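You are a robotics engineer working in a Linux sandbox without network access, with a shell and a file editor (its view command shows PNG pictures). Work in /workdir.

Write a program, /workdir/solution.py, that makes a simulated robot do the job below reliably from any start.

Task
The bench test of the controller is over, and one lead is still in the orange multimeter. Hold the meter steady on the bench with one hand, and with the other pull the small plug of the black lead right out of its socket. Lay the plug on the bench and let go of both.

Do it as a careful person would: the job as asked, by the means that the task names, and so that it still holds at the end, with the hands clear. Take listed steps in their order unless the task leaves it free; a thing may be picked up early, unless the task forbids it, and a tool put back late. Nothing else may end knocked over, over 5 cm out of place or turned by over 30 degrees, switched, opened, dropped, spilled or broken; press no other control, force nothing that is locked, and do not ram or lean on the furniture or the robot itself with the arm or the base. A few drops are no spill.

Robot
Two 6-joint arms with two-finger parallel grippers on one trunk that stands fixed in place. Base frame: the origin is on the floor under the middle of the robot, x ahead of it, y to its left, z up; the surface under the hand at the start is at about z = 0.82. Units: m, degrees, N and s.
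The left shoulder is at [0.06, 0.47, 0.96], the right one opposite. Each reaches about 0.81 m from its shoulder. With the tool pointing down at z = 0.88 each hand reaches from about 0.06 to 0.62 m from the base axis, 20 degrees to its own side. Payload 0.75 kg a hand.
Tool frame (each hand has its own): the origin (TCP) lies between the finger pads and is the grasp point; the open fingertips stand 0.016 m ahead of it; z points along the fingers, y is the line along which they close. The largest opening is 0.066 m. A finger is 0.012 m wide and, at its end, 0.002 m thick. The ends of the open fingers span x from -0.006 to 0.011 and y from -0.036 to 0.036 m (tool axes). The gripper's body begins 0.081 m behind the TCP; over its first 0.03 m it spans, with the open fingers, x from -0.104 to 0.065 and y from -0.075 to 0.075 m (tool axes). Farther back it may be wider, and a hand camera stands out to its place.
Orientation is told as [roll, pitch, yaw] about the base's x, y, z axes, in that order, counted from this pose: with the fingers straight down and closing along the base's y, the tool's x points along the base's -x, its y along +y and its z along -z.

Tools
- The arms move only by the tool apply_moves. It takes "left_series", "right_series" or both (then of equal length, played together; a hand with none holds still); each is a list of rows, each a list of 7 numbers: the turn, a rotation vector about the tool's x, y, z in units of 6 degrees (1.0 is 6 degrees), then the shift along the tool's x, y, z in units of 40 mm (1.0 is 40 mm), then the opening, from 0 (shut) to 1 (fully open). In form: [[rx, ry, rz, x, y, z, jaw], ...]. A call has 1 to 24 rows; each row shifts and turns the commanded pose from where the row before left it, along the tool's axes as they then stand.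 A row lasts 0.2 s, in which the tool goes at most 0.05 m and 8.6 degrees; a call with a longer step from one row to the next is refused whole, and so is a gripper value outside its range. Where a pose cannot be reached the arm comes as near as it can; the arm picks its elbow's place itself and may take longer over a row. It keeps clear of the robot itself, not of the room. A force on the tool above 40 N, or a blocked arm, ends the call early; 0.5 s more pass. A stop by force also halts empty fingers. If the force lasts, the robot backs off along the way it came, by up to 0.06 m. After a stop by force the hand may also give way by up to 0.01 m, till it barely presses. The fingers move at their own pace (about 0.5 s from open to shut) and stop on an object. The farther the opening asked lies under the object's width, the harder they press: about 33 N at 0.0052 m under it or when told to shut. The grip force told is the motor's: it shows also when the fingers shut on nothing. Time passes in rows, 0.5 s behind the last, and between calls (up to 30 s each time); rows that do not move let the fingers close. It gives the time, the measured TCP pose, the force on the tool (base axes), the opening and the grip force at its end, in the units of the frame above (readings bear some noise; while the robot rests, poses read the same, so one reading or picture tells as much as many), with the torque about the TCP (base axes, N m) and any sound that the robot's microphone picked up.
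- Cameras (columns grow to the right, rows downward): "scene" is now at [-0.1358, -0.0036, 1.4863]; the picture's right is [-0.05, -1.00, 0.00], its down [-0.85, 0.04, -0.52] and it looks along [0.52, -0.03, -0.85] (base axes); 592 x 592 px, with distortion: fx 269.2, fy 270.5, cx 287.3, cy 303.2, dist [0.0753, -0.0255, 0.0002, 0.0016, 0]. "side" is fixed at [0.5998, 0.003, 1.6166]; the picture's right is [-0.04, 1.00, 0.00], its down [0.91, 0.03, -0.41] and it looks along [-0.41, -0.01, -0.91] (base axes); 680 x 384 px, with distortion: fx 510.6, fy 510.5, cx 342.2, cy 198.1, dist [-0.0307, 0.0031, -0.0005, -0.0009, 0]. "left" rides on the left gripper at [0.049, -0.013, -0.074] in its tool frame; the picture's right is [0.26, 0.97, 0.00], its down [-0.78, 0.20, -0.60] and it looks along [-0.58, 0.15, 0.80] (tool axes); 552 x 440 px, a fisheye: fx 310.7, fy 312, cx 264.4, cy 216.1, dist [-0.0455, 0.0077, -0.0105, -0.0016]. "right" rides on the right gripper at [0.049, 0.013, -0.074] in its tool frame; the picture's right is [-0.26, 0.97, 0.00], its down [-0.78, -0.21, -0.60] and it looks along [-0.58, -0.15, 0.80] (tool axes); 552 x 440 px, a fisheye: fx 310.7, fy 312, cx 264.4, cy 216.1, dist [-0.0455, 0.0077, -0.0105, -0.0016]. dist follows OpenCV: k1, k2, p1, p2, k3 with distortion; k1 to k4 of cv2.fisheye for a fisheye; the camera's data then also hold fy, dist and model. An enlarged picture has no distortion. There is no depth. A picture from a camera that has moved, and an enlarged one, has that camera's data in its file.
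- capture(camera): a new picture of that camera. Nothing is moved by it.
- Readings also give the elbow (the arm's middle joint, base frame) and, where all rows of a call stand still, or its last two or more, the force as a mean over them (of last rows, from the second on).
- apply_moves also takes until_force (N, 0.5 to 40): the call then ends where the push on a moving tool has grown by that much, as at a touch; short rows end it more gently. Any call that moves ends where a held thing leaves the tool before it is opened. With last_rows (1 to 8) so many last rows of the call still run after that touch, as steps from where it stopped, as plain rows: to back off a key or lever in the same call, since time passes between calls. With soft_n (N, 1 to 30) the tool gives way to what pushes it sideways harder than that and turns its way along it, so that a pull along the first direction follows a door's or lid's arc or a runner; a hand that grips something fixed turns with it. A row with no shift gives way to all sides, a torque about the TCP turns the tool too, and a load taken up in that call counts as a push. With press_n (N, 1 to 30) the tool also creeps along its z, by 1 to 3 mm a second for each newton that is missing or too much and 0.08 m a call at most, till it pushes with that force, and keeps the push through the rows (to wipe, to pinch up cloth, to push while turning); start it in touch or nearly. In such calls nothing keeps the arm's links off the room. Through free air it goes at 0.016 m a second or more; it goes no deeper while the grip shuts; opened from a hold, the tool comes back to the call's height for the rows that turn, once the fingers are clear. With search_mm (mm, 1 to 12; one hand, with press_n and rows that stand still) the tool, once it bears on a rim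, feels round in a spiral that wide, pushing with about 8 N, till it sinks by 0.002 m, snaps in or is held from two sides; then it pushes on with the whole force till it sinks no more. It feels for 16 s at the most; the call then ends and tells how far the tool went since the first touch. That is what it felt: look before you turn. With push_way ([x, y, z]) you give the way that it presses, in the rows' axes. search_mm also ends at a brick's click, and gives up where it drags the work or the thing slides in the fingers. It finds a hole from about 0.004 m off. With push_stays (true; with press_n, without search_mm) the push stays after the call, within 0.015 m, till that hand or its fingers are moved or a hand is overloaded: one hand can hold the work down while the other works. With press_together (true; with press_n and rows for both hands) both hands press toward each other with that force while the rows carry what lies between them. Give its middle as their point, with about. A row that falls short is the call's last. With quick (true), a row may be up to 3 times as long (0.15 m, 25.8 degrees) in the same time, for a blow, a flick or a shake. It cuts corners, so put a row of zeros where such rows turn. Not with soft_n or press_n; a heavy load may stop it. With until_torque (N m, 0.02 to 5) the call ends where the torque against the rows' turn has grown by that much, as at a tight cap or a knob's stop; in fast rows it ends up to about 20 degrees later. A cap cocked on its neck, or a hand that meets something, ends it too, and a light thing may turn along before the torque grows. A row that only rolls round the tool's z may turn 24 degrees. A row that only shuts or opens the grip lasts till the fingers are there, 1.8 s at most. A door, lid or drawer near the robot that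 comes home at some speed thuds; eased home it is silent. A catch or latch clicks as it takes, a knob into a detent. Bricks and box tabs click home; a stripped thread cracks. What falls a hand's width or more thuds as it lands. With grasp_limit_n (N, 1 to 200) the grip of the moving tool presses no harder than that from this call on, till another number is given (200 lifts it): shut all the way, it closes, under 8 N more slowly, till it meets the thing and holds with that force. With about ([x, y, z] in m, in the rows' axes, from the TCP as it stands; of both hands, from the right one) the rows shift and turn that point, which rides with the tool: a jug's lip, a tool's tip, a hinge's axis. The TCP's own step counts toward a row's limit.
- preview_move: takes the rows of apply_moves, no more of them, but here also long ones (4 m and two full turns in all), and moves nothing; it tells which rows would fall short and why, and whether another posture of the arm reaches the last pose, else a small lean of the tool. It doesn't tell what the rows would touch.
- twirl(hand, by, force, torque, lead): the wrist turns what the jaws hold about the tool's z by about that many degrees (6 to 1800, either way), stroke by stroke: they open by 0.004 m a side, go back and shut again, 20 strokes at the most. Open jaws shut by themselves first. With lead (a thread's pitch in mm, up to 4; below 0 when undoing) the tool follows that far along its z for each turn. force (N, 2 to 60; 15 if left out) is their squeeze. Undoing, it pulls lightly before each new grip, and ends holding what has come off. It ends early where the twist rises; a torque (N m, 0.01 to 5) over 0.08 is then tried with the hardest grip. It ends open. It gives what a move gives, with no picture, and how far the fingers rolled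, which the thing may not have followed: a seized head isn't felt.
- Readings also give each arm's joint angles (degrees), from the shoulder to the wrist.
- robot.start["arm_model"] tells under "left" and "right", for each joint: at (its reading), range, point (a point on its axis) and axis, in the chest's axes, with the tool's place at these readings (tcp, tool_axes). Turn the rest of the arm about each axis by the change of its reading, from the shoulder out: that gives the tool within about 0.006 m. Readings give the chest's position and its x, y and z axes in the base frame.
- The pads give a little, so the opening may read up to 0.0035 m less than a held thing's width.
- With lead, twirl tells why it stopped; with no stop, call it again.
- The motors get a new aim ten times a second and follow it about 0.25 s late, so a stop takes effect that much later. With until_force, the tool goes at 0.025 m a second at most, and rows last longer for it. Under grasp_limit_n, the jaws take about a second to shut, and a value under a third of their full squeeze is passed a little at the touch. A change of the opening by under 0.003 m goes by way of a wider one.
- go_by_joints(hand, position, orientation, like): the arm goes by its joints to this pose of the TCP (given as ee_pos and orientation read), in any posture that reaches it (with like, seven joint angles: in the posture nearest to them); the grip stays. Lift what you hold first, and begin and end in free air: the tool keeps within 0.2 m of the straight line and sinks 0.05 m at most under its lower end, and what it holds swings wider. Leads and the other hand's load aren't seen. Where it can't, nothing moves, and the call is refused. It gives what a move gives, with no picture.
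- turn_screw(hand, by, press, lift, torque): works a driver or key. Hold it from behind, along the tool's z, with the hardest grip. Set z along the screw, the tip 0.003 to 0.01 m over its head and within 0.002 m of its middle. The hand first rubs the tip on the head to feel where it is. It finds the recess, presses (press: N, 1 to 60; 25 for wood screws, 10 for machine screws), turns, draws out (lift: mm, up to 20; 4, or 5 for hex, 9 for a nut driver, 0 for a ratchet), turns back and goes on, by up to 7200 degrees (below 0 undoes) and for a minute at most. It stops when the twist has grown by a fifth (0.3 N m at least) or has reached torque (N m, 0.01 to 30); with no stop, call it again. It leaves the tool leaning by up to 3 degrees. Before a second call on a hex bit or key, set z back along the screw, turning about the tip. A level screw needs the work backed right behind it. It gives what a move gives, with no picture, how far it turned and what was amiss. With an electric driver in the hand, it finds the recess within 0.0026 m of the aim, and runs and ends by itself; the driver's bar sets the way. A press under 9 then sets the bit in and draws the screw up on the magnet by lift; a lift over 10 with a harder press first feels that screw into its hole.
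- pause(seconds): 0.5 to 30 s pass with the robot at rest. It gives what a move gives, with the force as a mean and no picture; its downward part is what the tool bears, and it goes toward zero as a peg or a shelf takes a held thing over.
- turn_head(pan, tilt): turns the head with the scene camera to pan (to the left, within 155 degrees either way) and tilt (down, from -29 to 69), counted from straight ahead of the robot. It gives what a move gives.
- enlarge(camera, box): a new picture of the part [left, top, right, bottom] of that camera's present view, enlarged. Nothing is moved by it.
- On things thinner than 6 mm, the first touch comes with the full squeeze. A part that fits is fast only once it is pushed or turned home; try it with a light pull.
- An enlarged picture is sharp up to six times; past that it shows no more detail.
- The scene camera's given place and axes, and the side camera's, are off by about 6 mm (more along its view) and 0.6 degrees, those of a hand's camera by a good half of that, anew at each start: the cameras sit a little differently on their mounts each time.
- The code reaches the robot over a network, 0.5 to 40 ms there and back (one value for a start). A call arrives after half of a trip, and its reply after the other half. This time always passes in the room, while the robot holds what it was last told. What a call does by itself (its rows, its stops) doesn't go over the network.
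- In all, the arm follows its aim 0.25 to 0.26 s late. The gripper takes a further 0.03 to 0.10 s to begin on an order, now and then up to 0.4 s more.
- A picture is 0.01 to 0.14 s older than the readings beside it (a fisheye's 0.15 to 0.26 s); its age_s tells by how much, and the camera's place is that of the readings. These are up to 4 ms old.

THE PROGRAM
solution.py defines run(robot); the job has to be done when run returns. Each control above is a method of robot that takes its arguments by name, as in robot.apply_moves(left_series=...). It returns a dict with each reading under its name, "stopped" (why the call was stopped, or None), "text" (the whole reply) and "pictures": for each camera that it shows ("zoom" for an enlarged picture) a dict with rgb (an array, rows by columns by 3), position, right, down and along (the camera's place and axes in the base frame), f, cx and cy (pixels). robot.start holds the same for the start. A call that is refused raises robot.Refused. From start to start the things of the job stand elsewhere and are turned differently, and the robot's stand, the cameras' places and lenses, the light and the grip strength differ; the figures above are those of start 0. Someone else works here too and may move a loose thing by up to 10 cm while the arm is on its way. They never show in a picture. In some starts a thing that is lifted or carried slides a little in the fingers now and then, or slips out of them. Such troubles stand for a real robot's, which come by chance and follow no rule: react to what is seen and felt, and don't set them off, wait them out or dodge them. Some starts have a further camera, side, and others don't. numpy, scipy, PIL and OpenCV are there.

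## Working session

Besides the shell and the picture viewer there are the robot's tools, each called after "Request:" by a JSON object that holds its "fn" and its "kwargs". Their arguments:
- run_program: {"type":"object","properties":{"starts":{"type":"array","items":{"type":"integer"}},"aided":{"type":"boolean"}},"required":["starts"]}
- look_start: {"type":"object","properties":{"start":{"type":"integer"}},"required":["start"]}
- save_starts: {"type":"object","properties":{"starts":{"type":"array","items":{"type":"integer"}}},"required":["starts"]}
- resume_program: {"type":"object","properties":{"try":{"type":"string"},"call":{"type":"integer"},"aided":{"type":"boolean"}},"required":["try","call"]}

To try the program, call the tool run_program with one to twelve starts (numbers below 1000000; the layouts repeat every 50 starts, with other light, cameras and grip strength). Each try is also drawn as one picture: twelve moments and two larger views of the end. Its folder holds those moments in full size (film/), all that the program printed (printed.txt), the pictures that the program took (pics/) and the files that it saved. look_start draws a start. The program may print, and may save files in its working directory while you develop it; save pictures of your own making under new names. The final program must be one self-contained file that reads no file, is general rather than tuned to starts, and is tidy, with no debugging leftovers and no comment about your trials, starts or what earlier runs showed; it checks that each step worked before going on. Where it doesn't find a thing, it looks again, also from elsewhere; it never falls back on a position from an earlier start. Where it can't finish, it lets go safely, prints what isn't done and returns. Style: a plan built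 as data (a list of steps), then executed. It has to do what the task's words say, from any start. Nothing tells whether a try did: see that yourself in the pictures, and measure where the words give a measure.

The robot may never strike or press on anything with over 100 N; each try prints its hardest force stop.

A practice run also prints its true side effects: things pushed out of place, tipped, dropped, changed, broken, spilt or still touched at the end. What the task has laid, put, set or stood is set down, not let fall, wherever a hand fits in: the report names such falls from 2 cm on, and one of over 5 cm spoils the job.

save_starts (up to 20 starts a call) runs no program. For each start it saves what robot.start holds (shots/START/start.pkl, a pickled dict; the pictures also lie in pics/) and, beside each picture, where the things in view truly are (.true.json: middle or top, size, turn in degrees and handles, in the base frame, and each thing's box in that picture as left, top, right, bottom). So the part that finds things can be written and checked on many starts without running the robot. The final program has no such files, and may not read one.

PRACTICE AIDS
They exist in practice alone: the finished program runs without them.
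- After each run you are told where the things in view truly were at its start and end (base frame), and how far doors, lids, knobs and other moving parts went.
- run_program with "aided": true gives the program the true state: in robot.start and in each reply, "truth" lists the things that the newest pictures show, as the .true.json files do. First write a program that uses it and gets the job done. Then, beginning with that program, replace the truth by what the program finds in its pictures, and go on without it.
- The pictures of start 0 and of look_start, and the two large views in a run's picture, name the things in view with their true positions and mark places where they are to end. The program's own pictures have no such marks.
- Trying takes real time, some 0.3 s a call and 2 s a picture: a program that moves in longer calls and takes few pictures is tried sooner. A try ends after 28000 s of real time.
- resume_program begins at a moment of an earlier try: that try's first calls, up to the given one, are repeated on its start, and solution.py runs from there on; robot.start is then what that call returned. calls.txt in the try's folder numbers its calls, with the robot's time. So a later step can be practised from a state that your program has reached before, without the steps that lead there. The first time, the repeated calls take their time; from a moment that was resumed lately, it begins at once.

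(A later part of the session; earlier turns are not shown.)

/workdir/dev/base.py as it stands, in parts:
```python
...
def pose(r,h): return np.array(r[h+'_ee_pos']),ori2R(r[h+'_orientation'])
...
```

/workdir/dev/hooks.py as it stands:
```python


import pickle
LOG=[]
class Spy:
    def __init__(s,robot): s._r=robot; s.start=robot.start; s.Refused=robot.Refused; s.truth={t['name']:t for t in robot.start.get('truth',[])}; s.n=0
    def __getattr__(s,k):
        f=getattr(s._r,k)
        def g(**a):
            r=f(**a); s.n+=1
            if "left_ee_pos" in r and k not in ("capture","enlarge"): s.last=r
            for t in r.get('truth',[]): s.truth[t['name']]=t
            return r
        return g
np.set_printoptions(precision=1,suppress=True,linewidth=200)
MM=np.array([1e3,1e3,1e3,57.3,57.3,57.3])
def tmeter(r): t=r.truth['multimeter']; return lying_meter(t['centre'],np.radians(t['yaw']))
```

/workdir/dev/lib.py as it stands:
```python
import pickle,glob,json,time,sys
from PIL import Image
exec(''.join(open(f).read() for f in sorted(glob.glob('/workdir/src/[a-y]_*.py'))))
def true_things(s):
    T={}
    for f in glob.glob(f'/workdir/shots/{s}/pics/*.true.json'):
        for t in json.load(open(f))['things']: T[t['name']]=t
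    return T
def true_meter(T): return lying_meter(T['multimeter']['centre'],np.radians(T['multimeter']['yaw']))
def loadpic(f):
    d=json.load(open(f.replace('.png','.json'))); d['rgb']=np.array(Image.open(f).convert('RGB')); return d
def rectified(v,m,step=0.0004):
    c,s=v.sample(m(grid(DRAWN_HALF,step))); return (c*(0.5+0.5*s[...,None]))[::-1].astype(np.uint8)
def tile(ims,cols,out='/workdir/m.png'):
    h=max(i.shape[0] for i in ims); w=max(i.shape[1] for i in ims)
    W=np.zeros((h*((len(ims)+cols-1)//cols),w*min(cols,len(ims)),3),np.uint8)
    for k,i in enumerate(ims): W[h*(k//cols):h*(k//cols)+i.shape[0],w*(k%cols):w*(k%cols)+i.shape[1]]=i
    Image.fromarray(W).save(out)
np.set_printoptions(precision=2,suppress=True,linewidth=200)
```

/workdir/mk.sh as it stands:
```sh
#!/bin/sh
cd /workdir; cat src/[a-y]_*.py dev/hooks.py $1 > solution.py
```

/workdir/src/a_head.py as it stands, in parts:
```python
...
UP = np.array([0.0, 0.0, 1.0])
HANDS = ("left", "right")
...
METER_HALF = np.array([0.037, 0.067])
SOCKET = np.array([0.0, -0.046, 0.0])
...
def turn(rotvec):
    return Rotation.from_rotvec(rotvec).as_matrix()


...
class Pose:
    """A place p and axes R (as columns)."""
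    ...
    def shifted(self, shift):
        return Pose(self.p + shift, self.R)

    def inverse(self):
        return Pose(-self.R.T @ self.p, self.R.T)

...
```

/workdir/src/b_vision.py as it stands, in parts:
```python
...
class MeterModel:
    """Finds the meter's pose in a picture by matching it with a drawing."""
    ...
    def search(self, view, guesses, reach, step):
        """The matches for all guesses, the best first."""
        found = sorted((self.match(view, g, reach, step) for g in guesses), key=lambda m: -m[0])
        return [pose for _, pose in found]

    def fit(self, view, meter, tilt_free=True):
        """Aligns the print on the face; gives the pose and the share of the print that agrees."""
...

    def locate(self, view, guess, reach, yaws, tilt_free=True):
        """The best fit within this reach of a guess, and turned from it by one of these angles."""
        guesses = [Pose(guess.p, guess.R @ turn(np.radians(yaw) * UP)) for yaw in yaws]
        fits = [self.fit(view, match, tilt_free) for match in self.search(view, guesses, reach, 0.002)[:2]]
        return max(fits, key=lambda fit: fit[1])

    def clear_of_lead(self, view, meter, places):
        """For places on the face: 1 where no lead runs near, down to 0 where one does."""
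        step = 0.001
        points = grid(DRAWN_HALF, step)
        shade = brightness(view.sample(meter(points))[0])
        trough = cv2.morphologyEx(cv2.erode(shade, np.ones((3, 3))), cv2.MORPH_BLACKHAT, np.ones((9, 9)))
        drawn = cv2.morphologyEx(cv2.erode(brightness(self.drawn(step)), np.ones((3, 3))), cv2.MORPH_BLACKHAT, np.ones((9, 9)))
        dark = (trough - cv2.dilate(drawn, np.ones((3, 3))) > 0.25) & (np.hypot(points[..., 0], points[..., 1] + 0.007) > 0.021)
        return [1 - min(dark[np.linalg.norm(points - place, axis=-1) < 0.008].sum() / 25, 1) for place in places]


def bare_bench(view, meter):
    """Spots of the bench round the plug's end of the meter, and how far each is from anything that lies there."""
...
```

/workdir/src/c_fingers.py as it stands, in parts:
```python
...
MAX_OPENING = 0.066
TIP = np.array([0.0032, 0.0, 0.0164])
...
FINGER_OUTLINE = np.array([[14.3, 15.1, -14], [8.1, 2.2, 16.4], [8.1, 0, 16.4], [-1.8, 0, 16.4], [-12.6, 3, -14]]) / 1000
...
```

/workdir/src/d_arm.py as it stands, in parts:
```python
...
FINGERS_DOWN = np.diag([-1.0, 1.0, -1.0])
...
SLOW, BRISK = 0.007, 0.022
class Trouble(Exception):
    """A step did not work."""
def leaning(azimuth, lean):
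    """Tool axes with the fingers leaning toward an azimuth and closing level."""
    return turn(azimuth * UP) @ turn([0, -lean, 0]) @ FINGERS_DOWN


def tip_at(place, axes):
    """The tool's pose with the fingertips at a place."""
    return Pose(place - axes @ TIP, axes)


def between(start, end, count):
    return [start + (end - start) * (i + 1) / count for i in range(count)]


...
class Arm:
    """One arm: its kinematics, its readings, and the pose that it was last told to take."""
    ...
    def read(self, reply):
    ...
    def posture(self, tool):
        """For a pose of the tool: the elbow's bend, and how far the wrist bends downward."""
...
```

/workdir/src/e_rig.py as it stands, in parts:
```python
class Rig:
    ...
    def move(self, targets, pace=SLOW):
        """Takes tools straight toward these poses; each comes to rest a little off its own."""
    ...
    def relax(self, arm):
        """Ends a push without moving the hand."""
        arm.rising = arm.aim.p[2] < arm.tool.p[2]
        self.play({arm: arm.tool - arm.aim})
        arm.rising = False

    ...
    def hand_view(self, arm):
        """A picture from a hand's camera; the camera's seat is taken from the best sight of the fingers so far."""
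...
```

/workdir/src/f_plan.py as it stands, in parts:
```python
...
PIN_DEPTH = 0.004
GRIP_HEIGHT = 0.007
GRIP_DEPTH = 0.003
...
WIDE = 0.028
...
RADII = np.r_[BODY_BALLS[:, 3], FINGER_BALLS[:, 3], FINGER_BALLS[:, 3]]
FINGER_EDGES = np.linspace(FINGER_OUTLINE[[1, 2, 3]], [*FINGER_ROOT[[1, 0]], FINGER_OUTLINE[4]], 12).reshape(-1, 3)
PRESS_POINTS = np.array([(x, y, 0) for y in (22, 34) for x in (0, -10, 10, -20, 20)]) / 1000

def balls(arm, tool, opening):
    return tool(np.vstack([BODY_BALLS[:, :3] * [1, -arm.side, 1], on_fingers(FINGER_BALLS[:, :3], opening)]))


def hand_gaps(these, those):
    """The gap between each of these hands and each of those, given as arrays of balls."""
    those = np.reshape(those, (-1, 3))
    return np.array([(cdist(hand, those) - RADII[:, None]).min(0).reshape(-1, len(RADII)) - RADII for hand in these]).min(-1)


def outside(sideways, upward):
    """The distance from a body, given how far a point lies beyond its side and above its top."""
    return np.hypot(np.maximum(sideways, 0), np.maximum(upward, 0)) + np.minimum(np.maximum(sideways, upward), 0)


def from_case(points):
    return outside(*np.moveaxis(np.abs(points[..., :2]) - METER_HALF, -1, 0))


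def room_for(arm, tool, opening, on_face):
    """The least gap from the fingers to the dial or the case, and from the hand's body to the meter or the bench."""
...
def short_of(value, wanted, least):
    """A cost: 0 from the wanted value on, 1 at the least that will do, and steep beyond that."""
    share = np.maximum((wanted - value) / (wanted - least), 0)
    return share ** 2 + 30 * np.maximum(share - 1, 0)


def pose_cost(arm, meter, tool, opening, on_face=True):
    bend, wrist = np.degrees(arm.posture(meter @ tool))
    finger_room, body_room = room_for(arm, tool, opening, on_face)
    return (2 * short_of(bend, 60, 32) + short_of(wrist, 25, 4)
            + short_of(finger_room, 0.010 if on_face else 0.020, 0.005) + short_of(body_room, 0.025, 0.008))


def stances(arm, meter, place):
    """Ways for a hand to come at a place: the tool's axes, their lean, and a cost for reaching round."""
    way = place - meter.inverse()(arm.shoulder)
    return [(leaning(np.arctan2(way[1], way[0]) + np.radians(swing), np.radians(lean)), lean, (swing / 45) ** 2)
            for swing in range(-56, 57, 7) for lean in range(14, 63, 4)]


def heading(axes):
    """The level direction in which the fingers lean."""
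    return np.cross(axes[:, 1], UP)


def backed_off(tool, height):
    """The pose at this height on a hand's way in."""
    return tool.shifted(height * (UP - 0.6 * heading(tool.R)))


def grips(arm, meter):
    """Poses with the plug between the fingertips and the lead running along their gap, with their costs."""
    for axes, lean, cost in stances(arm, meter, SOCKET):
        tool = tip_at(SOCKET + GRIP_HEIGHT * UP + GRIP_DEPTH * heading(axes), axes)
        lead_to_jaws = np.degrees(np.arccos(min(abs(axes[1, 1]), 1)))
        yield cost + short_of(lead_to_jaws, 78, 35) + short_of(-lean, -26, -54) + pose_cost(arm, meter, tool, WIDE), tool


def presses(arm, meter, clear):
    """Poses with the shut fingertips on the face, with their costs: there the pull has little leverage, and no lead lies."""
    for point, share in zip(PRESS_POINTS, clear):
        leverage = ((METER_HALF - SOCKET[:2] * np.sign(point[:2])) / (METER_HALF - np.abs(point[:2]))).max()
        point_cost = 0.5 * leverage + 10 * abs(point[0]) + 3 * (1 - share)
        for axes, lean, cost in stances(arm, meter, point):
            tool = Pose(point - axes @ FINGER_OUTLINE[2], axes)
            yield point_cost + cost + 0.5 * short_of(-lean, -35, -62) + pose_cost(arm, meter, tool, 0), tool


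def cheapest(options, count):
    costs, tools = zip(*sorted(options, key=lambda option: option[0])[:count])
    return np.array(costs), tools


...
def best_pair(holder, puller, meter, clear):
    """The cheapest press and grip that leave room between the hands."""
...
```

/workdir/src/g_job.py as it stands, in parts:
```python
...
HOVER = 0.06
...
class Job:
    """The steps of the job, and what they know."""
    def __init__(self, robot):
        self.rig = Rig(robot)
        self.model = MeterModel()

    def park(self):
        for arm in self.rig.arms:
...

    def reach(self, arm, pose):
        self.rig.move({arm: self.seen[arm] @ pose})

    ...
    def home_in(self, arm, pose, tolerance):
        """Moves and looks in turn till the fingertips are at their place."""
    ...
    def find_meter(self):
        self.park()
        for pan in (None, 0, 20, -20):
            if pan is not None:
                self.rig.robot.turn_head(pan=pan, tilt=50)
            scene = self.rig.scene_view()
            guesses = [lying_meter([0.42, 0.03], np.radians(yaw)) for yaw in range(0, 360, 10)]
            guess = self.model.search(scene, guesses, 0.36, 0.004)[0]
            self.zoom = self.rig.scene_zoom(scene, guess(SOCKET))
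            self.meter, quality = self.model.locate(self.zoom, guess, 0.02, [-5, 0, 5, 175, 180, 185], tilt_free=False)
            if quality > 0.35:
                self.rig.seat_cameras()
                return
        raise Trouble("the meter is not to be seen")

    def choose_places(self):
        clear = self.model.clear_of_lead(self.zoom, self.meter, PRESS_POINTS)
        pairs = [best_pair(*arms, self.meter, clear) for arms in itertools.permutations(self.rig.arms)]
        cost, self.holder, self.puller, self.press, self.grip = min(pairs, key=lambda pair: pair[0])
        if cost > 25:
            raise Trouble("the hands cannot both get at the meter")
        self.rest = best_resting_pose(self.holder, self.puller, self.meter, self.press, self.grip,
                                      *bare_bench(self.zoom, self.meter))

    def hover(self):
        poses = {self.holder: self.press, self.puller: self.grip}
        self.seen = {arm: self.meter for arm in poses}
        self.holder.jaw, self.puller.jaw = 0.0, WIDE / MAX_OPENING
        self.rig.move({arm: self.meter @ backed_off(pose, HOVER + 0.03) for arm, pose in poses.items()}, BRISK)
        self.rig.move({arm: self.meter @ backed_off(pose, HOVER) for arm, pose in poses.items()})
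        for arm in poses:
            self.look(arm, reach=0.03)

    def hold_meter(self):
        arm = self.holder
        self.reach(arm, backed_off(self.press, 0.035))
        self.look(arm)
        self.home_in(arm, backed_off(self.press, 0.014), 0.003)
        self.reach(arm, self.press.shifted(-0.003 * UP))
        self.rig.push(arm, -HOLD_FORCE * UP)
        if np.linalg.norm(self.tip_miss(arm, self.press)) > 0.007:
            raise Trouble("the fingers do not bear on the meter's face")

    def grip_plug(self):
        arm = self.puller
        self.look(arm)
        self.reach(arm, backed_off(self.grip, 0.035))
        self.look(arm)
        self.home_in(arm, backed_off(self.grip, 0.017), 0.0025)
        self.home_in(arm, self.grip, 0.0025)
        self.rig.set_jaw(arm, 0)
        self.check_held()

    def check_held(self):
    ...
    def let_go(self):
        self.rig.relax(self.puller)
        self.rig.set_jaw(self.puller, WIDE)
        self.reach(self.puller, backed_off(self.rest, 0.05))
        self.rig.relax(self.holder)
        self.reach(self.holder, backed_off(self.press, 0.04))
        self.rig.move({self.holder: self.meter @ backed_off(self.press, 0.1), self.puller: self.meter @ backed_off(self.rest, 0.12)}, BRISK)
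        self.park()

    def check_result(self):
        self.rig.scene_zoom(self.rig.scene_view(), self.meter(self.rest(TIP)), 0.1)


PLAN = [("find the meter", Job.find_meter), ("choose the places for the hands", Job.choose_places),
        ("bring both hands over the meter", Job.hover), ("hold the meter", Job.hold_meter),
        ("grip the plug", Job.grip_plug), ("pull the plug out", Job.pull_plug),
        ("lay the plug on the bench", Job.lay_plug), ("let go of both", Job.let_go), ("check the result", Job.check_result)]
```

View /workdir/m.png

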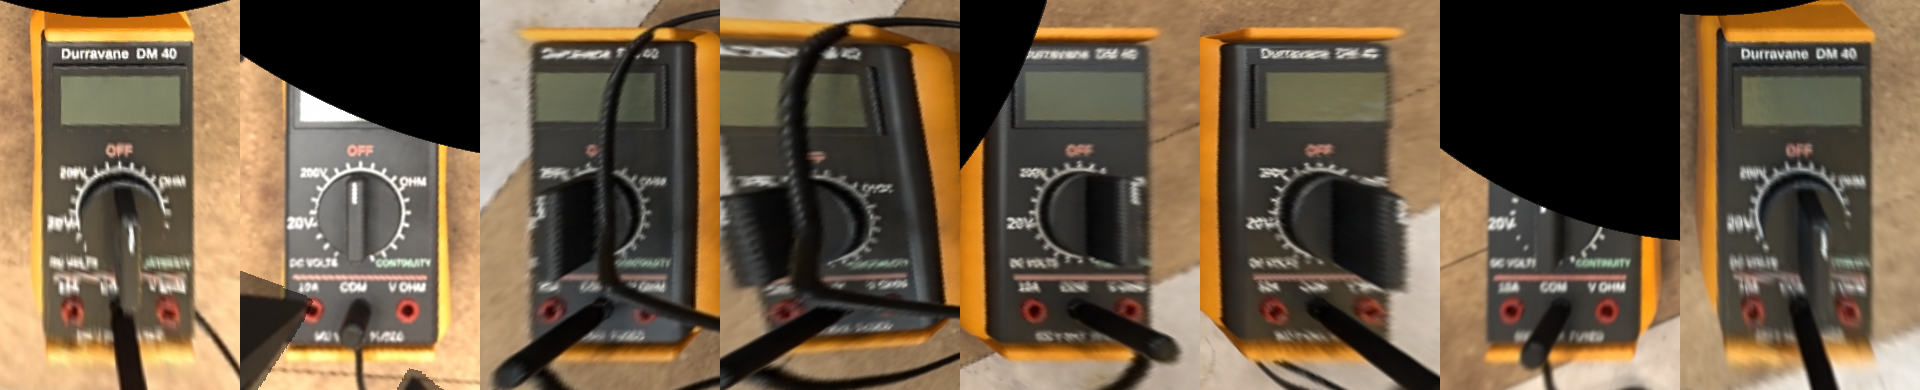

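```bash
cd /workdir/dev; cat > t15.py <<'E'
from lib import *
def desc(arm,t,m):
    t=m@t
    z=t.R[:,2]; az=np.arctan2(z[1],z[0]); w=t.p-arm.shoulder
    return '%s sw%4.0f ln%3.0f bend%3.0f wr%3.0f'%(arm.name[0],np.degrees(az-np.arctan2(w[1],w[0])),np.degrees(np.arccos(-z[2])),*np.degrees(arm.posture(t)))
def park(a): return Pose([0.27, 0.32 * a.side, 1.04], FINGERS_DOWN)
def pathgap(mover,pts,op,other,opose,oop):
    P=[pts[0]]
    for a,b in zip(pts,pts[1:]): P+=between(a,b,15)
    g=hand_gaps([balls(other,opose,oop)],np.array([balls(mover,p,op) for p in P]))[0]
    return [round(g[1+15*i:16+15*i].min()*1e3) for i in range(len(pts)-1)]
out={}
for s in range(45):
    d=pickle.load(open(f'/workdir/shots/{s}/start.pkl','rb')); m=true_meter(true_things(s)); A=[Arm(h,d) for h in HANDS]; t0=time.time()
    res=[best_pair(h,p,m,np.ones(10)) for h,p in (A,A[::-1])]; res.sort(key=lambda r:r[0])
    c,h,p,pt,gt=res[0]; G,Pr=m@gt,m@pt; side=np.array([0,p.side,0])
    out[s]=(h.name,pt.p,pt.R,gt.p,gt.R)
    print('%2d c%4.1f/%4.1f'%(s,c,res[1][0]),desc(h,pt,m),'|',desc(p,gt,m),
      pathgap(p,[park(p),G.shifted(0.075*UP+0.04*side),G.shifted(0.04*UP),G],WIDE,h,Pr,0),
      pathgap(h,[park(h),m@backed_off(pt,0.09),Pr],0,p,park(p),0.066),pathgap(p,[park(p),m@backed_off(gt,0.09)],WIDE,h,park(h),0.066))
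E
python3 t15.py
```

```text
 0 c 2.3/35.5 r sw  -0 ln 38 bend 78 wr 21 | l sw -21 ln 42 bend 85 wr 16 [84, 44, 32] [307, 303] [333]
 1 c 5.1/14.4 l sw  -0 ln 34 bend 86 wr 22 | r sw  50 ln 50 bend 47 wr 29 [84, 52, 42] [331, 325] [353]
 2 c 3.9/ 4.5 l sw  -0 ln 30 bend 93 wr 25 | r sw  21 ln 50 bend 44 wr 24 [83, 45, 38] [406, 405] [263]
 3 c 2.2/ 5.3 l sw -21 ln 38 bend 77 wr 23 | r sw  -7 ln 42 bend 70 wr 20 [75, 34, 34] [385, 369] [246]
 4 c 2.2/86.4 l sw -21 ln 46 bend 72 wr 16 | r sw  14 ln 34 bend 91 wr 22 [102, 50, 37] [287, 264] [372]
 5 c 2.2/ 9.4 r sw   7 ln 38 bend 81 wr 20 | l sw  -7 ln 42 bend 88 wr 12 [80, 40, 31] [318, 307] [303]
 6 c 2.2/84.3 l sw -21 ln 34 bend102 wr 19 | r sw   0 ln 46 bend 56 wr 21 [76, 40, 36] [446, 425] [171]
 7 c 2.6/ 4.0 l sw -21 ln 38 bend 96 wr 16 | r sw -14 ln 42 bend 74 wr 19 [73, 34, 33] [386, 361] [198]
 8 c 3.3/ 3.4 l sw -28 ln 38 bend 85 wr 22 | r sw -42 ln 42 bend 96 wr 19 [72, 33, 33] [271, 237] [264]
 9 c 5.5/28.1 r sw -28 ln 46 bend 65 wr 21 | l sw  14 ln 14 bend 40 wr 67 [8, 7, 16] [181, 181] [287]
10 c 3.7/79.0 r sw -21 ln 58 bend 49 wr 11 | l sw  21 ln 22 bend 52 wr 53 [36, 31, 31] [168, 169] [355]
11 c 2.1/30.2 r sw   7 ln 50 bend 51 wr 18 | l sw   0 ln 34 bend 78 wr 27 [90, 46, 32] [292, 292] [371]
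12 c 2.1/84.5 l sw -14 ln 34 bend 87 wr 23 | r sw  14 ln 46 bend 59 wr 21 [71, 38, 35] [413, 403] [245]
13 c 3.0/117.4 r sw   0 ln 46 bend 58 wr 20 | l sw -42 ln 34 bend 78 wr 33 [94, 50, 38] [216, 211] [442]
14 c 2.0/50.8 l sw  -7 ln 38 bend 76 wr 22 | r sw  14 ln 42 bend 76 wr 18 [80, 41, 31] [343, 338] [312]
15 c 2.5/ 5.2 r sw  28 ln 46 bend 64 wr 21 | l sw   7 ln 38 bend 96 wr 14 [89, 45, 31] [302, 278] [321]
16 c 2.4/ 4.4 l sw -21 ln 38 bend 89 wr 19 | r sw -14 ln 42 bend 76 wr 18 [77, 36, 34] [373, 350] [225]
17 c 2.6/ 4.9 l sw   7 ln 30 bend104 wr 21 | r sw  21 ln 46 bend 63 wr 20 [78, 44, 33] [387, 382] [231]
18 c 2.5/ 3.7 r sw  28 ln 42 bend 73 wr 22 | l sw  14 ln 42 bend 70 wr 21 [76, 35, 35] [387, 367] [233]
19 c 2.5/60.4 r sw  14 ln 42 bend 80 wr 16 | l sw -28 ln 38 bend 97 wr 18 [99, 47, 35] [272, 250] [364]
20 c 2.1/72.4 l sw  -7 ln 30 bend 97 wr 23 | r sw  -0 ln 42 bend 62 wr 24 [76, 37, 35] [412, 403] [209]
21 c 6.4/10.9 l sw  -7 ln 34 bend 93 wr 20 | r sw  57 ln 54 bend 37 wr 29 [71, 44, 39] [318, 299] [329]
22 c 2.1/45.0 r sw  -0 ln 38 bend 71 wr 24 | l sw -21 ln 42 bend 81 wr 17 [79, 42, 31] [304, 302] [345]
23 c 2.4/16.0 l sw -28 ln 46 bend 74 wr 17 | r sw   0 ln 34 bend102 wr 17 [100, 47, 34] [281, 251] [350]
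24 c 2.3/28.3 l sw  -7 ln 38 bend 91 wr 15 | r sw   0 ln 42 bend 81 wr 15 [74, 34, 34] [354, 341] [255]
25 c 3.6/45.1 r sw   7 ln 58 bend 36 wr 15 | l sw   7 ln 30 bend100 wr 23 [90, 44, 35] [219, 219] [410]
26 c 2.9/ 5.0 l sw   0 ln 34 bend 86 wr 23 | r sw  28 ln 46 bend 52 wr 26 [91, 47, 36] [373, 371] [305]
27 c16.5/19.5 r sw  21 ln 54 bend 70 wr  7 | l sw -14 ln 38 bend 37 wr 41 [47, 14, 11] [344, 327] [339]
28 c 2.4/86.6 r sw  21 ln 42 bend 78 wr 18 | l sw -21 ln 38 bend 97 wr 16 [97, 46, 34] [291, 266] [345]
29 c 3.3/41.8 r sw   0 ln 38 bend 77 wr 21 | l sw -49 ln 42 bend 89 wr 25 [98, 48, 37] [229, 213] [404]
30 c 3.1/ 3.7 r sw  21 ln 54 bend 54 wr 14 | l sw  14 ln 38 bend 99 wr 14 [82, 37, 35] [280, 264] [340]
31 c 3.1/ 3.3 r sw  28 ln 46 bend 62 wr 22 | l sw  28 ln 38 bend101 wr 17 [78, 36, 29] [260, 234] [306]
32 c 3.4/ 3.4 l sw -35 ln 42 bend 89 wr 18 | r sw -14 ln 42 bend 52 wr 29 [73, 34, 33] [443, 414] [166]
33 c 2.5/78.0 l sw -28 ln 46 bend 74 wr 17 | r sw  21 ln 34 bend104 wr 18 [101, 49, 37] [264, 233] [372]
34 c 2.9/ 3.5 r sw  28 ln 46 bend 65 wr 20 | l sw  21 ln 38 bend 95 wr 17 [82, 41, 30] [293, 267] [296]
35 c 4.1/33.2 r sw   0 ln 38 bend 73 wr 23 | l sw -49 ln 46 bend 53 wr 31 [95, 54, 44] [303, 301] [399]
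36 c 3.6/ 4.2 r sw  21 ln 58 bend 44 wr 13 | l sw  14 ln 34 bend 95 wr 21 [83, 37, 30] [282, 272] [348]
37 c 2.5/24.1 r sw   7 ln 38 bend 92 wr 15 | l sw -21 ln 42 bend 85 wr 16 [98, 47, 35] [331, 314] [299]
38 c 3.0/61.7 r sw   7 ln 38 bend 89 wr 16 | l sw -42 ln 42 bend 90 wr 21 [101, 49, 38] [271, 247] [359]
39 c 3.5/51.7 r sw   7 ln 38 bend 83 wr 19 | l sw -49 ln 42 bend 67 wr 31 [97, 48, 36] [297, 282] [367]
40 c 3.8/43.1 l sw  -7 ln 38 bend 86 wr 18 | r sw  49 ln 42 bend 55 wr 35 [95, 48, 36] [323, 309] [351]
41 c 2.5/ 5.2 r sw  -7 ln 30 bend 98 wr 23 | l sw -21 ln 46 bend 67 wr 18 [73, 41, 35] [371, 368] [249]
42 c 2.6/109.0 l sw -14 ln 26 bend105 wr 26 | r sw   7 ln 50 bend 49 wr 19 [69, 37, 38] [459, 445] [164]
43 c 2.4/48.9 r sw   0 ln 38 bend 86 wr 17 | l sw  -7 ln 38 bend 89 wr 17 [83, 43, 31] [315, 306] [296]
44 c 3.4/59.7 r sw -28 ln 54 bend 55 wr 15 | l sw  28 ln 14 bend 70 wr 55 [46, 35, 35] [144, 145] [345]
```

```bash
cd /workdir/dev; cat > t16.py <<'E'
from lib import *
from scipy.optimize import differential_evolution
def az_of(arm,m,place):
    way=place-m.inverse()(arm.shoulder); return np.arctan2(way[1],way[0])
def total(v,h,p,m,roll,leadmin,verbose=False):
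    x,y,sw,ln,rl,gsw,gln=v; rl*=roll
    point=np.array([x,y,0])/1e3
    axes=leaning(az_of(h,m,point)+np.radians(sw),np.radians(ln))@turn([0,0,np.radians(rl)]); pt=Pose(point-axes@FINGER_OUTLINE[2],axes)
    lev=((METER_HALF - SOCKET[:2] * np.sign(point[:2])) / (METER_HALF - np.abs(point[:2]))).max()
    c1=0.5*lev+10*abs(point[0])+(sw/45)**2+0.5*short_of(-ln,-35,-62)+pose_cost(h,m,pt,0)+0.3*(rl/60)**2
    ax=leaning(az_of(p,m,SOCKET)+np.radians(gsw),np.radians(gln)); gt=tip_at(SOCKET + GRIP_HEIGHT * UP + GRIP_DEPTH * heading(ax), ax)
    l=np.degrees(np.arccos(min(abs(ax[1,1]),1)))
    c2=(gsw/45)**2+short_of(l,78,leadmin)+short_of(-gln,-26,-54)+pose_cost(p,m,gt,WIDE)
    side=m.R.T@[0,p.side,0]; g=balls(p,gt,WIDE)
    gaps=hand_gaps([balls(h,pt,0)],np.array([g+o for o in (0*UP,0.02*UP,0.04*UP,0.075*UP+0.04*side)]))[0]
    c3=2*short_of(gaps.min(),0.038,0.014)
    if verbose: return '%s c %.1f (%.1f %.1f %.1f) %s lead %.0f gaps %s bend/wr %s %s room %s'%(h.name[0],c1+c2+c3,c1,c2,c3,np.round(v),l,(gaps*1e3).round(),np.degrees(h.posture(m@pt)).round(),np.degrees(p.posture(m@gt)).round(),(np.array(room_for(h,pt,0,True))*1e3).round())
    return c1+c2+c3
for s in map(int,sys.argv[1:]):
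    d=pickle.load(open(f'/workdir/shots/{s}/start.pkl','rb')); m=true_meter(true_things(s)); A=[Arm(h,d) for h in HANDS]
    for roll,leadmin in ((0,35),(1,35),(1,-20)):
      for h,p in (A,A[::-1]):
        t0=time.time(); r=differential_evolution(total,[(-20,20),(18,36),(-65,65),(10,62),(-90,90),(-65,65),(5,60)],args=(h,p,m,roll,leadmin),popsize=8,maxiter=40,seed=0,polish=False)
        print(s,roll,leadmin,total(r.x,h,p,m,roll,leadmin,True),'%.0fs'%(time.time()-t0),flush=True)
E
(python3 t16.py 9 27 > /tmp/a.txt & python3 t16.py 21 10 44 > /tmp/b.txt; wait); cat /tmp/a.txt /tmp/b.txt
```

```text
9 0 35 l c 6.9 (4.4 1.9 0.6) [ 20.  33.  47.  62.  42. -18.  37.] lead 61 gaps [27. 32. 25. 29.] bend/wr [89.  5.] [40. 41.] room [24. 25.] 7s
9 0 35 r c 3.7 (3.1 0.5 0.1) [ -0.  26. -45.  59. -25.  17.  21.] lead 60 gaps [33. 37. 32. 38.] bend/wr [61. 13.] [51. 55.] room [11. 30.] 7s
9 1 35 l c 6.7 (3.8 2.1 0.8) [ 18.  34.  45.  55. -29. -18.  36.] lead 61 gaps [22. 28. 22. 51.] bend/wr [90.  9.] [38. 44.] room [25. 48.] 7s
9 1 35 r c 3.4 (2.6 0.6 0.2) [ -3.  29. -33.  52. -24.  13.  19.] lead 56 gaps [31. 36. 33. 34.] bend/wr [68. 13.] [49. 57.] room [15. 42.] 17s
9 1 -20 l c 7.0 (1.4 5.5 0.0) [10. 22. -0. 33. 22. 47. 54.] lead 4 gaps [35. 37. 38. 58.] bend/wr [85. 24.] [33. 29.] room [10. 64.] 7s
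9 1 -20 r c 4.2 (1.4 2.8 0.0) [ -7.  22.  -0.  40. -18. -55.  39.] lead 12 gaps [35. 39. 42. 65.] bend/wr [67. 24.] [51. 41.] room [10. 56.] 3s
27 0 35 l c 19.0 (1.5 17.6 0.0) [ -8.  25.   5.  39. -35.  43.  54.] lead 19 gaps [40. 45. 50. 74.] bend/wr [67. 25.] [32. 28.] room [10. 61.] 2s
27 0 35 r c 7.7 (3.1 2.6 2.0) [-20.  29.  19.  55.  43. -13.  39.] lead 58 gaps [14. 22. 15. 46.] bend/wr [72.  4.] [39. 39.] room [22. 38.] 5s
27 1 35 l c 19.1 (1.5 17.6 0.0) [-11.  25.  -4.  37.  15.  43.  54.] lead 19 gaps [38. 40. 45. 66.] bend/wr [64. 29.] [32. 28.] room [14. 56.] 3s
27 1 35 r c 6.0 (3.7 1.7 0.6) [-19.  31. -44.  61.  28.  -2.  37.] lead 68 gaps [25. 32. 25. 53.] bend/wr [59. 11.] [37. 42.] room [21. 37.] 4s
27 1 -20 l c 4.7 (1.4 3.3 0.0) [ 20.  19.   1.  33. -19.  29.  51.] lead 5 gaps [38. 40. 43. 78.] bend/wr [62. 35.] [45. 24.] room [10. 63.] 4s
27 1 -20 r c 5.9 (3.6 1.7 0.6) [-20.  34. -45.  59.  32.  -1.  37.] lead 69 gaps [25. 32. 25. 54.] bend/wr [58. 14.] [37. 42.] room [24. 42.] 4s
21 0 35 l c 6.0 (1.4 4.6 0.0) [ -2.  25.  -1.  32. -45.  53.  53.] lead 35 gaps [37. 39. 46. 69.] bend/wr [93. 22.] [41. 28.] room [ 9. 61.] 4s
21 0 35 r c 3.3 (3.1 0.2 0.1) [ -7.  25. -47.  58.  66.  13.  15.] lead 75 gaps [39. 39. 33. 33.] bend/wr [62. 15.] [54. 59.] room [11. 33.] 5s
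21 1 35 l c 5.9 (1.3 4.6 0.0) [-5. 21. -4. 30. 23. 53. 54.] lead 35 gaps [41. 40. 39. 62.] bend/wr [90. 26.] [41. 28.] room [10. 57.] 5s
21 1 35 r c 3.0 (2.8 0.1 0.1) [ -8.  26. -42.  55. -19.   8.  16.] lead 70 gaps [32. 42. 33. 33.] bend/wr [64. 15.] [56. 57.] room [13. 36.] 6s
21 1 -20 l c 3.3 (1.4 1.9 0.0) [ 3. 22. -7. 33. 29. 33. 45.] lead 15 gaps [35. 37. 35. 58.] bend/wr [94. 21.] [55. 27.] room [ 9. 57.] 4s
21 1 -20 r c 3.2 (2.8 0.1 0.3) [ -4.  30. -36.  48.  65.  -1.  14.] lead 61 gaps [29. 30. 33. 46.] bend/wr [68. 18.] [53. 61.] room [13. 41.] 6s
10 0 35 l c 81.1 (3.0 78.0 0.2) [ 3. 28. 43. 52. 79. -8.  6.] lead 59 gaps [49. 40. 31. 32.] bend/wr [85. 12.] [ 0. 88.] room [12. 43.] 5s
10 0 35 r c 3.7 (3.0 0.6 0.1) [ -3.  32. -21.  58.  34.  24.  21.] lead 68 gaps [34. 38. 33. 47.] bend/wr [50. 10.] [50. 55.] room [17. 32.] 8s
10 1 35 l c 80.7 (2.7 78.0 0.1) [  3.  28.  33.  48.  37. -17.   6.] lead 68 gaps [37. 42. 41. 32.] bend/wr [87. 12.] [ 0. 87.] room [15. 53.] 3s
10 1 35 r c 3.1 (2.4 0.5 0.2) [-19.  30. -11.  52. -21.  19.  22.] lead 63 gaps [30. 34. 31. 38.] bend/wr [52. 16.] [52. 54.] room [19. 43.] 5s
10 1 -20 l c 80.6 (2.6 77.9 0.2) [ 12.  26.  39.  44.  50. -16.   5.] lead 67 gaps [31. 34. 42. 37.] bend/wr [84. 19.] [ 0. 86.] room [14. 56.] 2s
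10 1 -20 r c 4.8 (2.0 2.9 0.0) [-20.  20.   1.  51.   2. -52.  36.] lead 8 gaps [ 43.  49.  56. 100.] bend/wr [50. 18.] [52. 43.] room [11. 46.] 3s
44 0 35 l c 41.1 (3.0 33.7 4.4) [20. 35. -2. 40. 68.  9. 54.] lead 51 gaps [13. 21. 21. 31.] bend/wr [110.   4.] [32. 23.] room [25. 65.] 5s
44 0 35 r c 2.8 (2.0 0.7 0.2) [  1.  26. -13.  52.  -3.  30.   5.] lead 56 gaps [45. 37. 31. 47.] bend/wr [58. 14.] [60. 68.] room [11. 45.] 5s
44 1 35 l c 43.8 (2.9 38.2 2.7) [ 19.  34. -15.  41. -17.  11.  54.] lead 49 gaps [14. 18. 28. 44.] bend/wr [108.   7.] [32. 23.] room [23. 68.] 5s
44 1 35 r c 2.5 (1.7 0.7 0.1) [-11.  24.  -4.  48. -16.  24.   6.] lead 51 gaps [32. 38. 32. 43.] bend/wr [58. 17.] [60. 67.] room [10. 50.] 4s
44 1 -20 l c 38.0 (4.6 31.4 2.0) [20. 36. 48. 60. 19.  5. 53.] lead 55 gaps [15. 27. 23. 14.] bend/wr [102.   4.] [32. 24.] room [25. 26.] 5s
44 1 -20 r c 2.1 (1.8 0.3 0.0) [ -5.  25. -10.  49. -16.  19.   5.] lead 45 gaps [35. 40. 35. 42.] bend/wr [57. 17.] [60. 68.] room [10. 48.] 4s
```

```bash
cd /workdir; python3 - <<'E'
import re
p='src/f_plan.py'; s=open(p).read()
a=s.index('def cheapest('); 
s=s[:a]+'''def cheapest_first(options):
    return sorted(options, key=lambda option: option[0])


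def way_out(arm, meter, tool):
    """The poses by which the plug's hand leaves a place: straight up, then toward its own side."""
    aside = meter.R.T @ [0, arm.side, 0]
    return [tool.shifted(shift) for shift in (0 * UP, 0.02 * UP, 0.04 * UP, 0.075 * UP + 0.04 * aside)]


def swept(arm, meter, tools):
    """For each of these poses, the hand's balls all along its way out."""
    return np.array([[balls(arm, pose, WIDE) for pose in way_out(arm, meter, tool)] for tool in tools])


def crowding(holder, press, ways):
    """The cost of each of these ways for how near it comes to the holding hand."""
    gaps = (cdist(balls(holder, press, 0), ways.reshape(-1, 3)) - RADII[:, None]).min(0).reshape(*ways.shape[:-1]) - RADII
    return 2 * short_of(gaps.min((1, 2)), 0.038, 0.014)


def best_pair(arms, meter, clear):
    """The cheapest choice of holding hand, pulling hand, press and grip that leaves room between the hands."""
    least, best = 30, None
    for holder, puller in itertools.permutations(arms):
        grip_costs, grip_tools = zip(*cheapest_first(grips(puller, meter))[:100])
        ways = swept(puller, meter, grip_tools)
        for press_cost, press in cheapest_first(presses(holder, meter, clear)):
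            if press_cost + grip_costs[0] >= least:
                break
            costs = press_cost + crowding(holder, press, ways) + grip_costs
            if costs.min() < least:
                least, best = costs.min(), (holder, puller, press, grip_tools[costs.argmin()])
    if best is None:
        raise Trouble("the hands cannot both get at the meter")
    return best


def best_resting_pose(holder, puller, meter, press, grip, spots, free):
    """The pose that sets the held plug on bare bench near the socket, clear of the meter and the other hand."""
    def options():
        for spot, radius in zip(spots, free):
            tool = grip.shifted(spot - SOCKET + PIN_DEPTH * UP)
            yield (2 * short_of(radius, 0.030, 0.010) + short_of(from_case(spot), 0.045, 0.020)
                   + 15 * np.linalg.norm(spot - SOCKET) + pose_cost(puller, meter, tool, WIDE, on_face=False)), tool

    costs, tools = zip(*cheapest_first(options()))
    halfway = [tool.shifted((grip.p - tool.p) * [0.5, 0.5, 1]) for tool in tools]
    return tools[np.argmin(sum(crowding(holder, press, swept(puller, meter, way)) for way in (tools, halfway)) + costs)]


'''
a=s.index('def hand_gaps('); b=s.index('def outside(')
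s=s[:a]+s[b:]
s=s.replace("for y in (22, 34) for x","for y in (22, 28, 34) for x").replace("for lean in range(14, 63, 4)","for lean in range(10, 63, 4)")
open(p,'w').write(s)
E
cd dev; cat > t15.py <<'E'
from lib import *
def desc(arm,t,m):
    t=m@t
    z=t.R[:,2]; az=np.arctan2(z[1],z[0]); w=t.p-arm.shoulder
    return '%s sw%4.0f ln%3.0f bend%3.0f wr%3.0f'%(arm.name[0],np.degrees(az-np.arctan2(w[1],w[0])),np.degrees(np.arccos(-z[2])),*np.degrees(arm.posture(t)))
def park(a): return Pose([0.27, 0.32 * a.side, 1.04], FINGERS_DOWN)
def gap(a,b): return (cdist(a,b)-RADII[:,None]-RADII).min()
def pathgap(mover,pts,op,other,opose,oop):
    return [round(min(gap(balls(other,opose,oop),balls(mover,p,op)) for p in between(a,b,15))*1e3) for a,b in zip(pts,pts[1:])]
if __name__=='__main__':
  for s in map(int,sys.argv[1:]):
    d=pickle.load(open(f'/workdir/shots/{s}/start.pkl','rb')); m=true_meter(true_things(s)); A=[Arm(h,d) for h in HANDS]; t0=time.time()
    h,p,pt,gt=best_pair(A,m,np.ones(15)); G,Pr=m@gt,m@pt
    print('%2d %.0fs'%(s,time.time()-t0),desc(h,pt,m),(pt(FINGER_OUTLINE[2])[:2]*1e3).round(),'|',desc(p,gt,m),pathgap(p,[park(p)]+[m@x for x in way_out(p,m,gt)[::-1]],WIDE,h,Pr,0))
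E
python3 t15.py 9 10 21 27 44 1 35 40 0 25
```

```text
 9 37s r sw -50 ln 58 bend 57 wr 17 [ 0. 28.] | l sw  14 ln 22 bend 54 wr 52 [26, 27, 30, 29]
10 7s r sw -21 ln 58 bend 49 wr 11 [ 0. 34.] | l sw  21 ln 22 bend 52 wr 53 [36, 31, 31, 34]
21 13s r sw -43 ln 58 bend 64 wr 12 [ 0. 28.] | l sw  14 ln 14 bend 52 wr 61 [30, 32, 33, 39]
27 30s r sw -50 ln 62 bend 53 wr 14 [-20.  34.] | l sw  -0 ln 38 bend 40 wr 39 [16, 20, 24, 23]
44 11s r sw -21 ln 54 bend 58 wr 12 [ 0. 28.] | l sw  28 ln 10 bend 65 wr 61 [47, 33, 33, 38]
 1 21s r sw -50 ln 62 bend 65 wr 11 [-20.  28.] | l sw   7 ln 26 bend 54 wr 47 [29, 28, 31, 32]
35 11s r sw   0 ln 38 bend 74 wr 23 [ 0. 28.] | l sw -42 ln 42 bend 56 wr 33 [83, 46, 38, 34]
40 24s l sw   0 ln 38 bend 87 wr 17 [ 0. 28.] | r sw  49 ln 42 bend 55 wr 35 [88, 49, 41, 37]
 0 14s r sw  21 ln 42 bend 82 wr 16 [ 0. 28.] | l sw -14 ln 38 bend 83 wr 20 [100, 48, 39, 36]
25 6s r sw   7 ln 58 bend 36 wr 15 [20. 22.] | l sw   7 ln 30 bend100 wr 23 [90, 44, 39, 35]
```

```bash
cd /workdir; python3 - <<'E'
p='src/f_plan.py'; s=open(p).read()
s=s.replace('''        grip_costs, grip_tools = zip(*cheapest_first(grips(puller, meter))[:100])
''','''        grip_costs, grip_tools = zip(*cheapest_first(grips(puller, meter)))
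''').replace('''            if press_cost + grip_costs[0] >= least:
                break
            costs = press_cost + crowding(holder, press, ways) + grip_costs
''','''            count = np.searchsorted(grip_costs, least - press_cost)
            if count == 0:
                break
            costs = press_cost + crowding(holder, press, ways[:count]) + grip_costs[:count]
''').replace("range(10, 63, 4)","range(10, 59, 4)").replace("0.5 * short_of(-lean, -35, -62)","short_of(-lean, -38, -60)")
open(p,'w').write(s)

p='src/b_vision.py'; s=open(p).read()
a=s.index('    def locate('); b=s.index('    def clear_of_lead')
s=s[:a]+'''    def locate(self, view, guess, reach, yaws=(0,), heights=(0,), tries=2, tilt_free=True):
        """The best fit within this reach of a guess, turned from it by one of these angles and raised by one of these heights."""
        guesses = [Pose(guess.p + height * UP, guess.R @ turn(np.radians(yaw) * UP)) for yaw in yaws for height in heights]
        starts = [guess] + self.search(view, guesses, reach, 0.002)[:tries]
        return max((self.fit(view, start, tilt_free) for start in starts), key=lambda fit: fit[1])

'''+s[b:]
open(p,'w').write(s)

p='src/g_job.py'; s=open(p).read()
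a=s.index('    def park('); b=s.index('    def reach(')
s=s[:a]+'''    def park(self, *arms):
        for arm in arms:
            arm.jaw = 1.0
        self.rig.move({arm: Pose([0.27, 0.32 * arm.side, 1.04], FINGERS_DOWN) for arm in arms}, BRISK)

    def glance(self, arm):
        """Follows the meter with a hand's camera; tells whether it was seen well, and near its last place."""
        meter, quality = self.model.locate(self.rig.hand_view(arm), self.seen[arm], 0.006)
        found = quality > 0.25 and np.linalg.norm(meter.p - self.seen[arm].p) < 0.008
        if found:
            self.seen[arm] = meter
        return found

    def sight(self, arm, pose):
        """Brings a hand over its place and finds the meter with that hand's own camera."""
        self.rig.move({arm: self.meter @ backed_off(pose, HOVER + 0.03)}, BRISK)
        for height, back in ((HOVER, 0), (HOVER, 0.03), (HOVER + 0.025, 0.02)):
            self.rig.move({arm: self.meter @ backed_off(pose, height).shifted(-back * heading(pose.R))})
            self.seen[arm], quality = self.model.locate(self.rig.hand_view(arm), self.meter, 0.036, range(-8, 9, 4),
                                                        np.linspace(-0.018, 0.018, 7), tries=8)
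            if quality > 0.42:
                return
        raise Trouble(f"the {arm.name} camera does not see the meter where it was")

'''+s[b:]
s=s.replace("        self.park()\n        for pan","        self.park(*self.rig.arms)\n        for pan")
s=s.replace("        self.model = MeterModel()\n","        self.model = MeterModel()\n        self.seen = {}\n")
a=s.index('    def choose_places('); b=s.index('        self.home_in(arm, backed_off(self.press, 0.014)')
s=s[:a]+'''    def choose_places(self):
        clear = self.model.clear_of_lead(self.zoom, self.meter, PRESS_POINTS)
        self.holder, self.puller, self.press, self.grip = best_pair(self.rig.arms, self.meter, clear)
        self.rest = best_resting_pose(self.holder, self.puller, self.meter, self.press, self.grip,
                                      *bare_bench(self.zoom, self.meter))

    def sight_plug(self):
        self.puller.jaw = 0.0
        self.sight(self.puller, self.grip)
        self.park(self.puller)

    def hold_meter(self):
        arm = self.holder
        arm.jaw = 0.0
        self.sight(arm, self.press)
        self.reach(arm, backed_off(self.press, 0.035))
        self.glance(arm)
'''+s[b:]
a=s.index('    def grip_plug('); b=s.index('        self.home_in(arm, self.grip, 0.0025)')
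s=s[:a]+'''    def grip_plug(self):
        arm = self.puller
        _, near, above, aside = way_out(arm, self.meter, self.grip)
        arm.jaw = WIDE / MAX_OPENING
        self.rig.move({arm: self.seen[arm] @ aside}, BRISK)
        self.reach(arm, above)
        if not self.glance(arm):
            raise Trouble("the meter is no longer where it was")
        self.home_in(arm, near, 0.0025)
'''+s[b:]
a=s.index('        self.reach(self.puller, backed_off(self.rest, 0.05))'); b=s.index('    def check_result')
s=s[:a]+'''        for pose in way_out(self.puller, self.meter, self.rest)[2:]:
            self.reach(self.puller, pose)
        self.park(self.puller)
        self.rig.relax(self.holder)
        self.reach(self.holder, backed_off(self.press, HOVER))
        self.park(self.holder)

'''+s[b:]
s=s.replace('("bring both hands over the meter", Job.hover)','("sight the plug", Job.sight_plug)')
open(p,'w').write(s)
E
cat > dev/r1.py <<'E'
def run(robot):
    robot=Spy(robot); job=Job(robot); rig=job.rig; F=open('log.txt','w'); looks=[]
    def P(*a): print(*a,file=F,flush=True)
    ol,op,ov=job.model.locate,rig.play,rig.hand_view; cur=[None]
    def hv(arm): cur[0]=arm; return ov(arm)
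    def locate(view,guess,*a,**k):
        m,q=ol(view,guess,*a,**k); t=robot.truth; pl=t.get('black test lead plug'); arm=cur[0] if view.fisheye else None
        P('   look',robot.n,arm.name[0] if arm else 'scene','q %.2f'%q,'d',(m-guess)*MM,'tip',m.inverse()(arm.tip)*1e3 if arm else '','plug',tmeter(robot).inverse()(pl['centre'])*1e3 if pl else '')
        looks.append(dict(step=name,n=robot.n,arm=arm and arm.name,jpg=cv2.imencode('.png',view.rgb.astype(np.uint8))[1],usable=np.packbits(view.usable>0.5),pose=(view.pose.p,view.pose.R),focal=view.focal,centre=view.centre,dist=view.dist,fisheye=view.fisheye,guess=(guess.p,guess.R),fit=(m.p,m.R),q=q,tool=arm and (arm.tool.p,arm.tool.R),opening=arm and arm.opening,truth=dict(t)))
        return m,q
    def play(tw,*a,**k):
        r=op(tw,*a,**k)
        for x in tw: P('   play',robot.n,x.name[0],'tip',(job.seen[x].inverse()(x.tip) if x in job.seen else x.tip)*1e3,'lag',(x.aim-x.tool)[:3]*1e3,'F',x.force.round(),'w %.1f'%(x.opening*1e3),'up' if x.rising else '',r or '')
        return r
    job.model.locate=locate; rig.play=play; rig.hand_view=hv
    for name,f in PLAN:
        P(name,robot.n)
        try: f(job)
        except Trouble as e: print(name,e); P('TROUBLE',e); robot.enlarge(camera='scene',box=[200,200,400,400]); robot.capture(camera='left'); robot.capture(camera='right'); break
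        if name.startswith('lay'): robot.capture(camera=job.puller.name)
        t=robot.truth; pl=t.get('black test lead plug',{})
        if t: P('   truth meter',np.array(t['multimeter']['centre'])*1e3,t['multimeter']['yaw'],'plug',np.array(pl.get('centre',[0]))*1e3,pl.get('tilt'))
        if name.startswith('choose'):
            for n,T in (('press',job.press),('grip',job.grip),('rest',job.rest)): P('  ',n,T(TIP)*1e3,'lean',np.degrees(np.arccos(-T.R[2,2])).round(),'az',np.degrees(np.arctan2(T.R[1,2],T.R[0,2])).round())
            P('   holder',job.holder.name,{a.name:round(float(v[1]),2) for a,v in rig.mounts.items()})
    pickle.dump(looks,open('looks.pkl','wb'))
E
./mk.sh dev/r1.py; cd dev; python3 t15.py 9 10 21 27 1 0
```

```text
 9 16s r sw -35 ln 54 bend 69 wr 12 [ 0. 34.] | l sw  21 ln 18 bend 46 wr 60 [30, 28, 31, 32]
10 7s r sw -21 ln 58 bend 49 wr 11 [ 0. 34.] | l sw  21 ln 22 bend 52 wr 53 [36, 31, 31, 34]
21 11s r sw -50 ln 54 bend 63 wr 20 [-20.  28.] | l sw  14 ln 14 bend 52 wr 61 [27, 28, 33, 39]
27 7s r sw -43 ln 58 bend 59 wr 14 [-20.  34.] | l sw  -7 ln 38 bend 39 wr 39 [17, 11, 15, 25]
 1 6s r sw -50 ln 58 bend 64 wr 16 [-20.  28.] | l sw   7 ln 22 bend 47 wr 55 [21, 23, 28, 32]
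 0 11s r sw  21 ln 42 bend 82 wr 16 [ 0. 28.] | l sw -14 ln 38 bend 83 wr 20 [100, 48, 39, 36]
```

```bash
cd /workdir; sed -i '/        self.puller.jaw = 0.0/d' src/g_job.py; ./mk.sh dev/r1.py; python3 -c "import ast;ast.parse(open('solution.py').read())"
```

```text
(no output)
```

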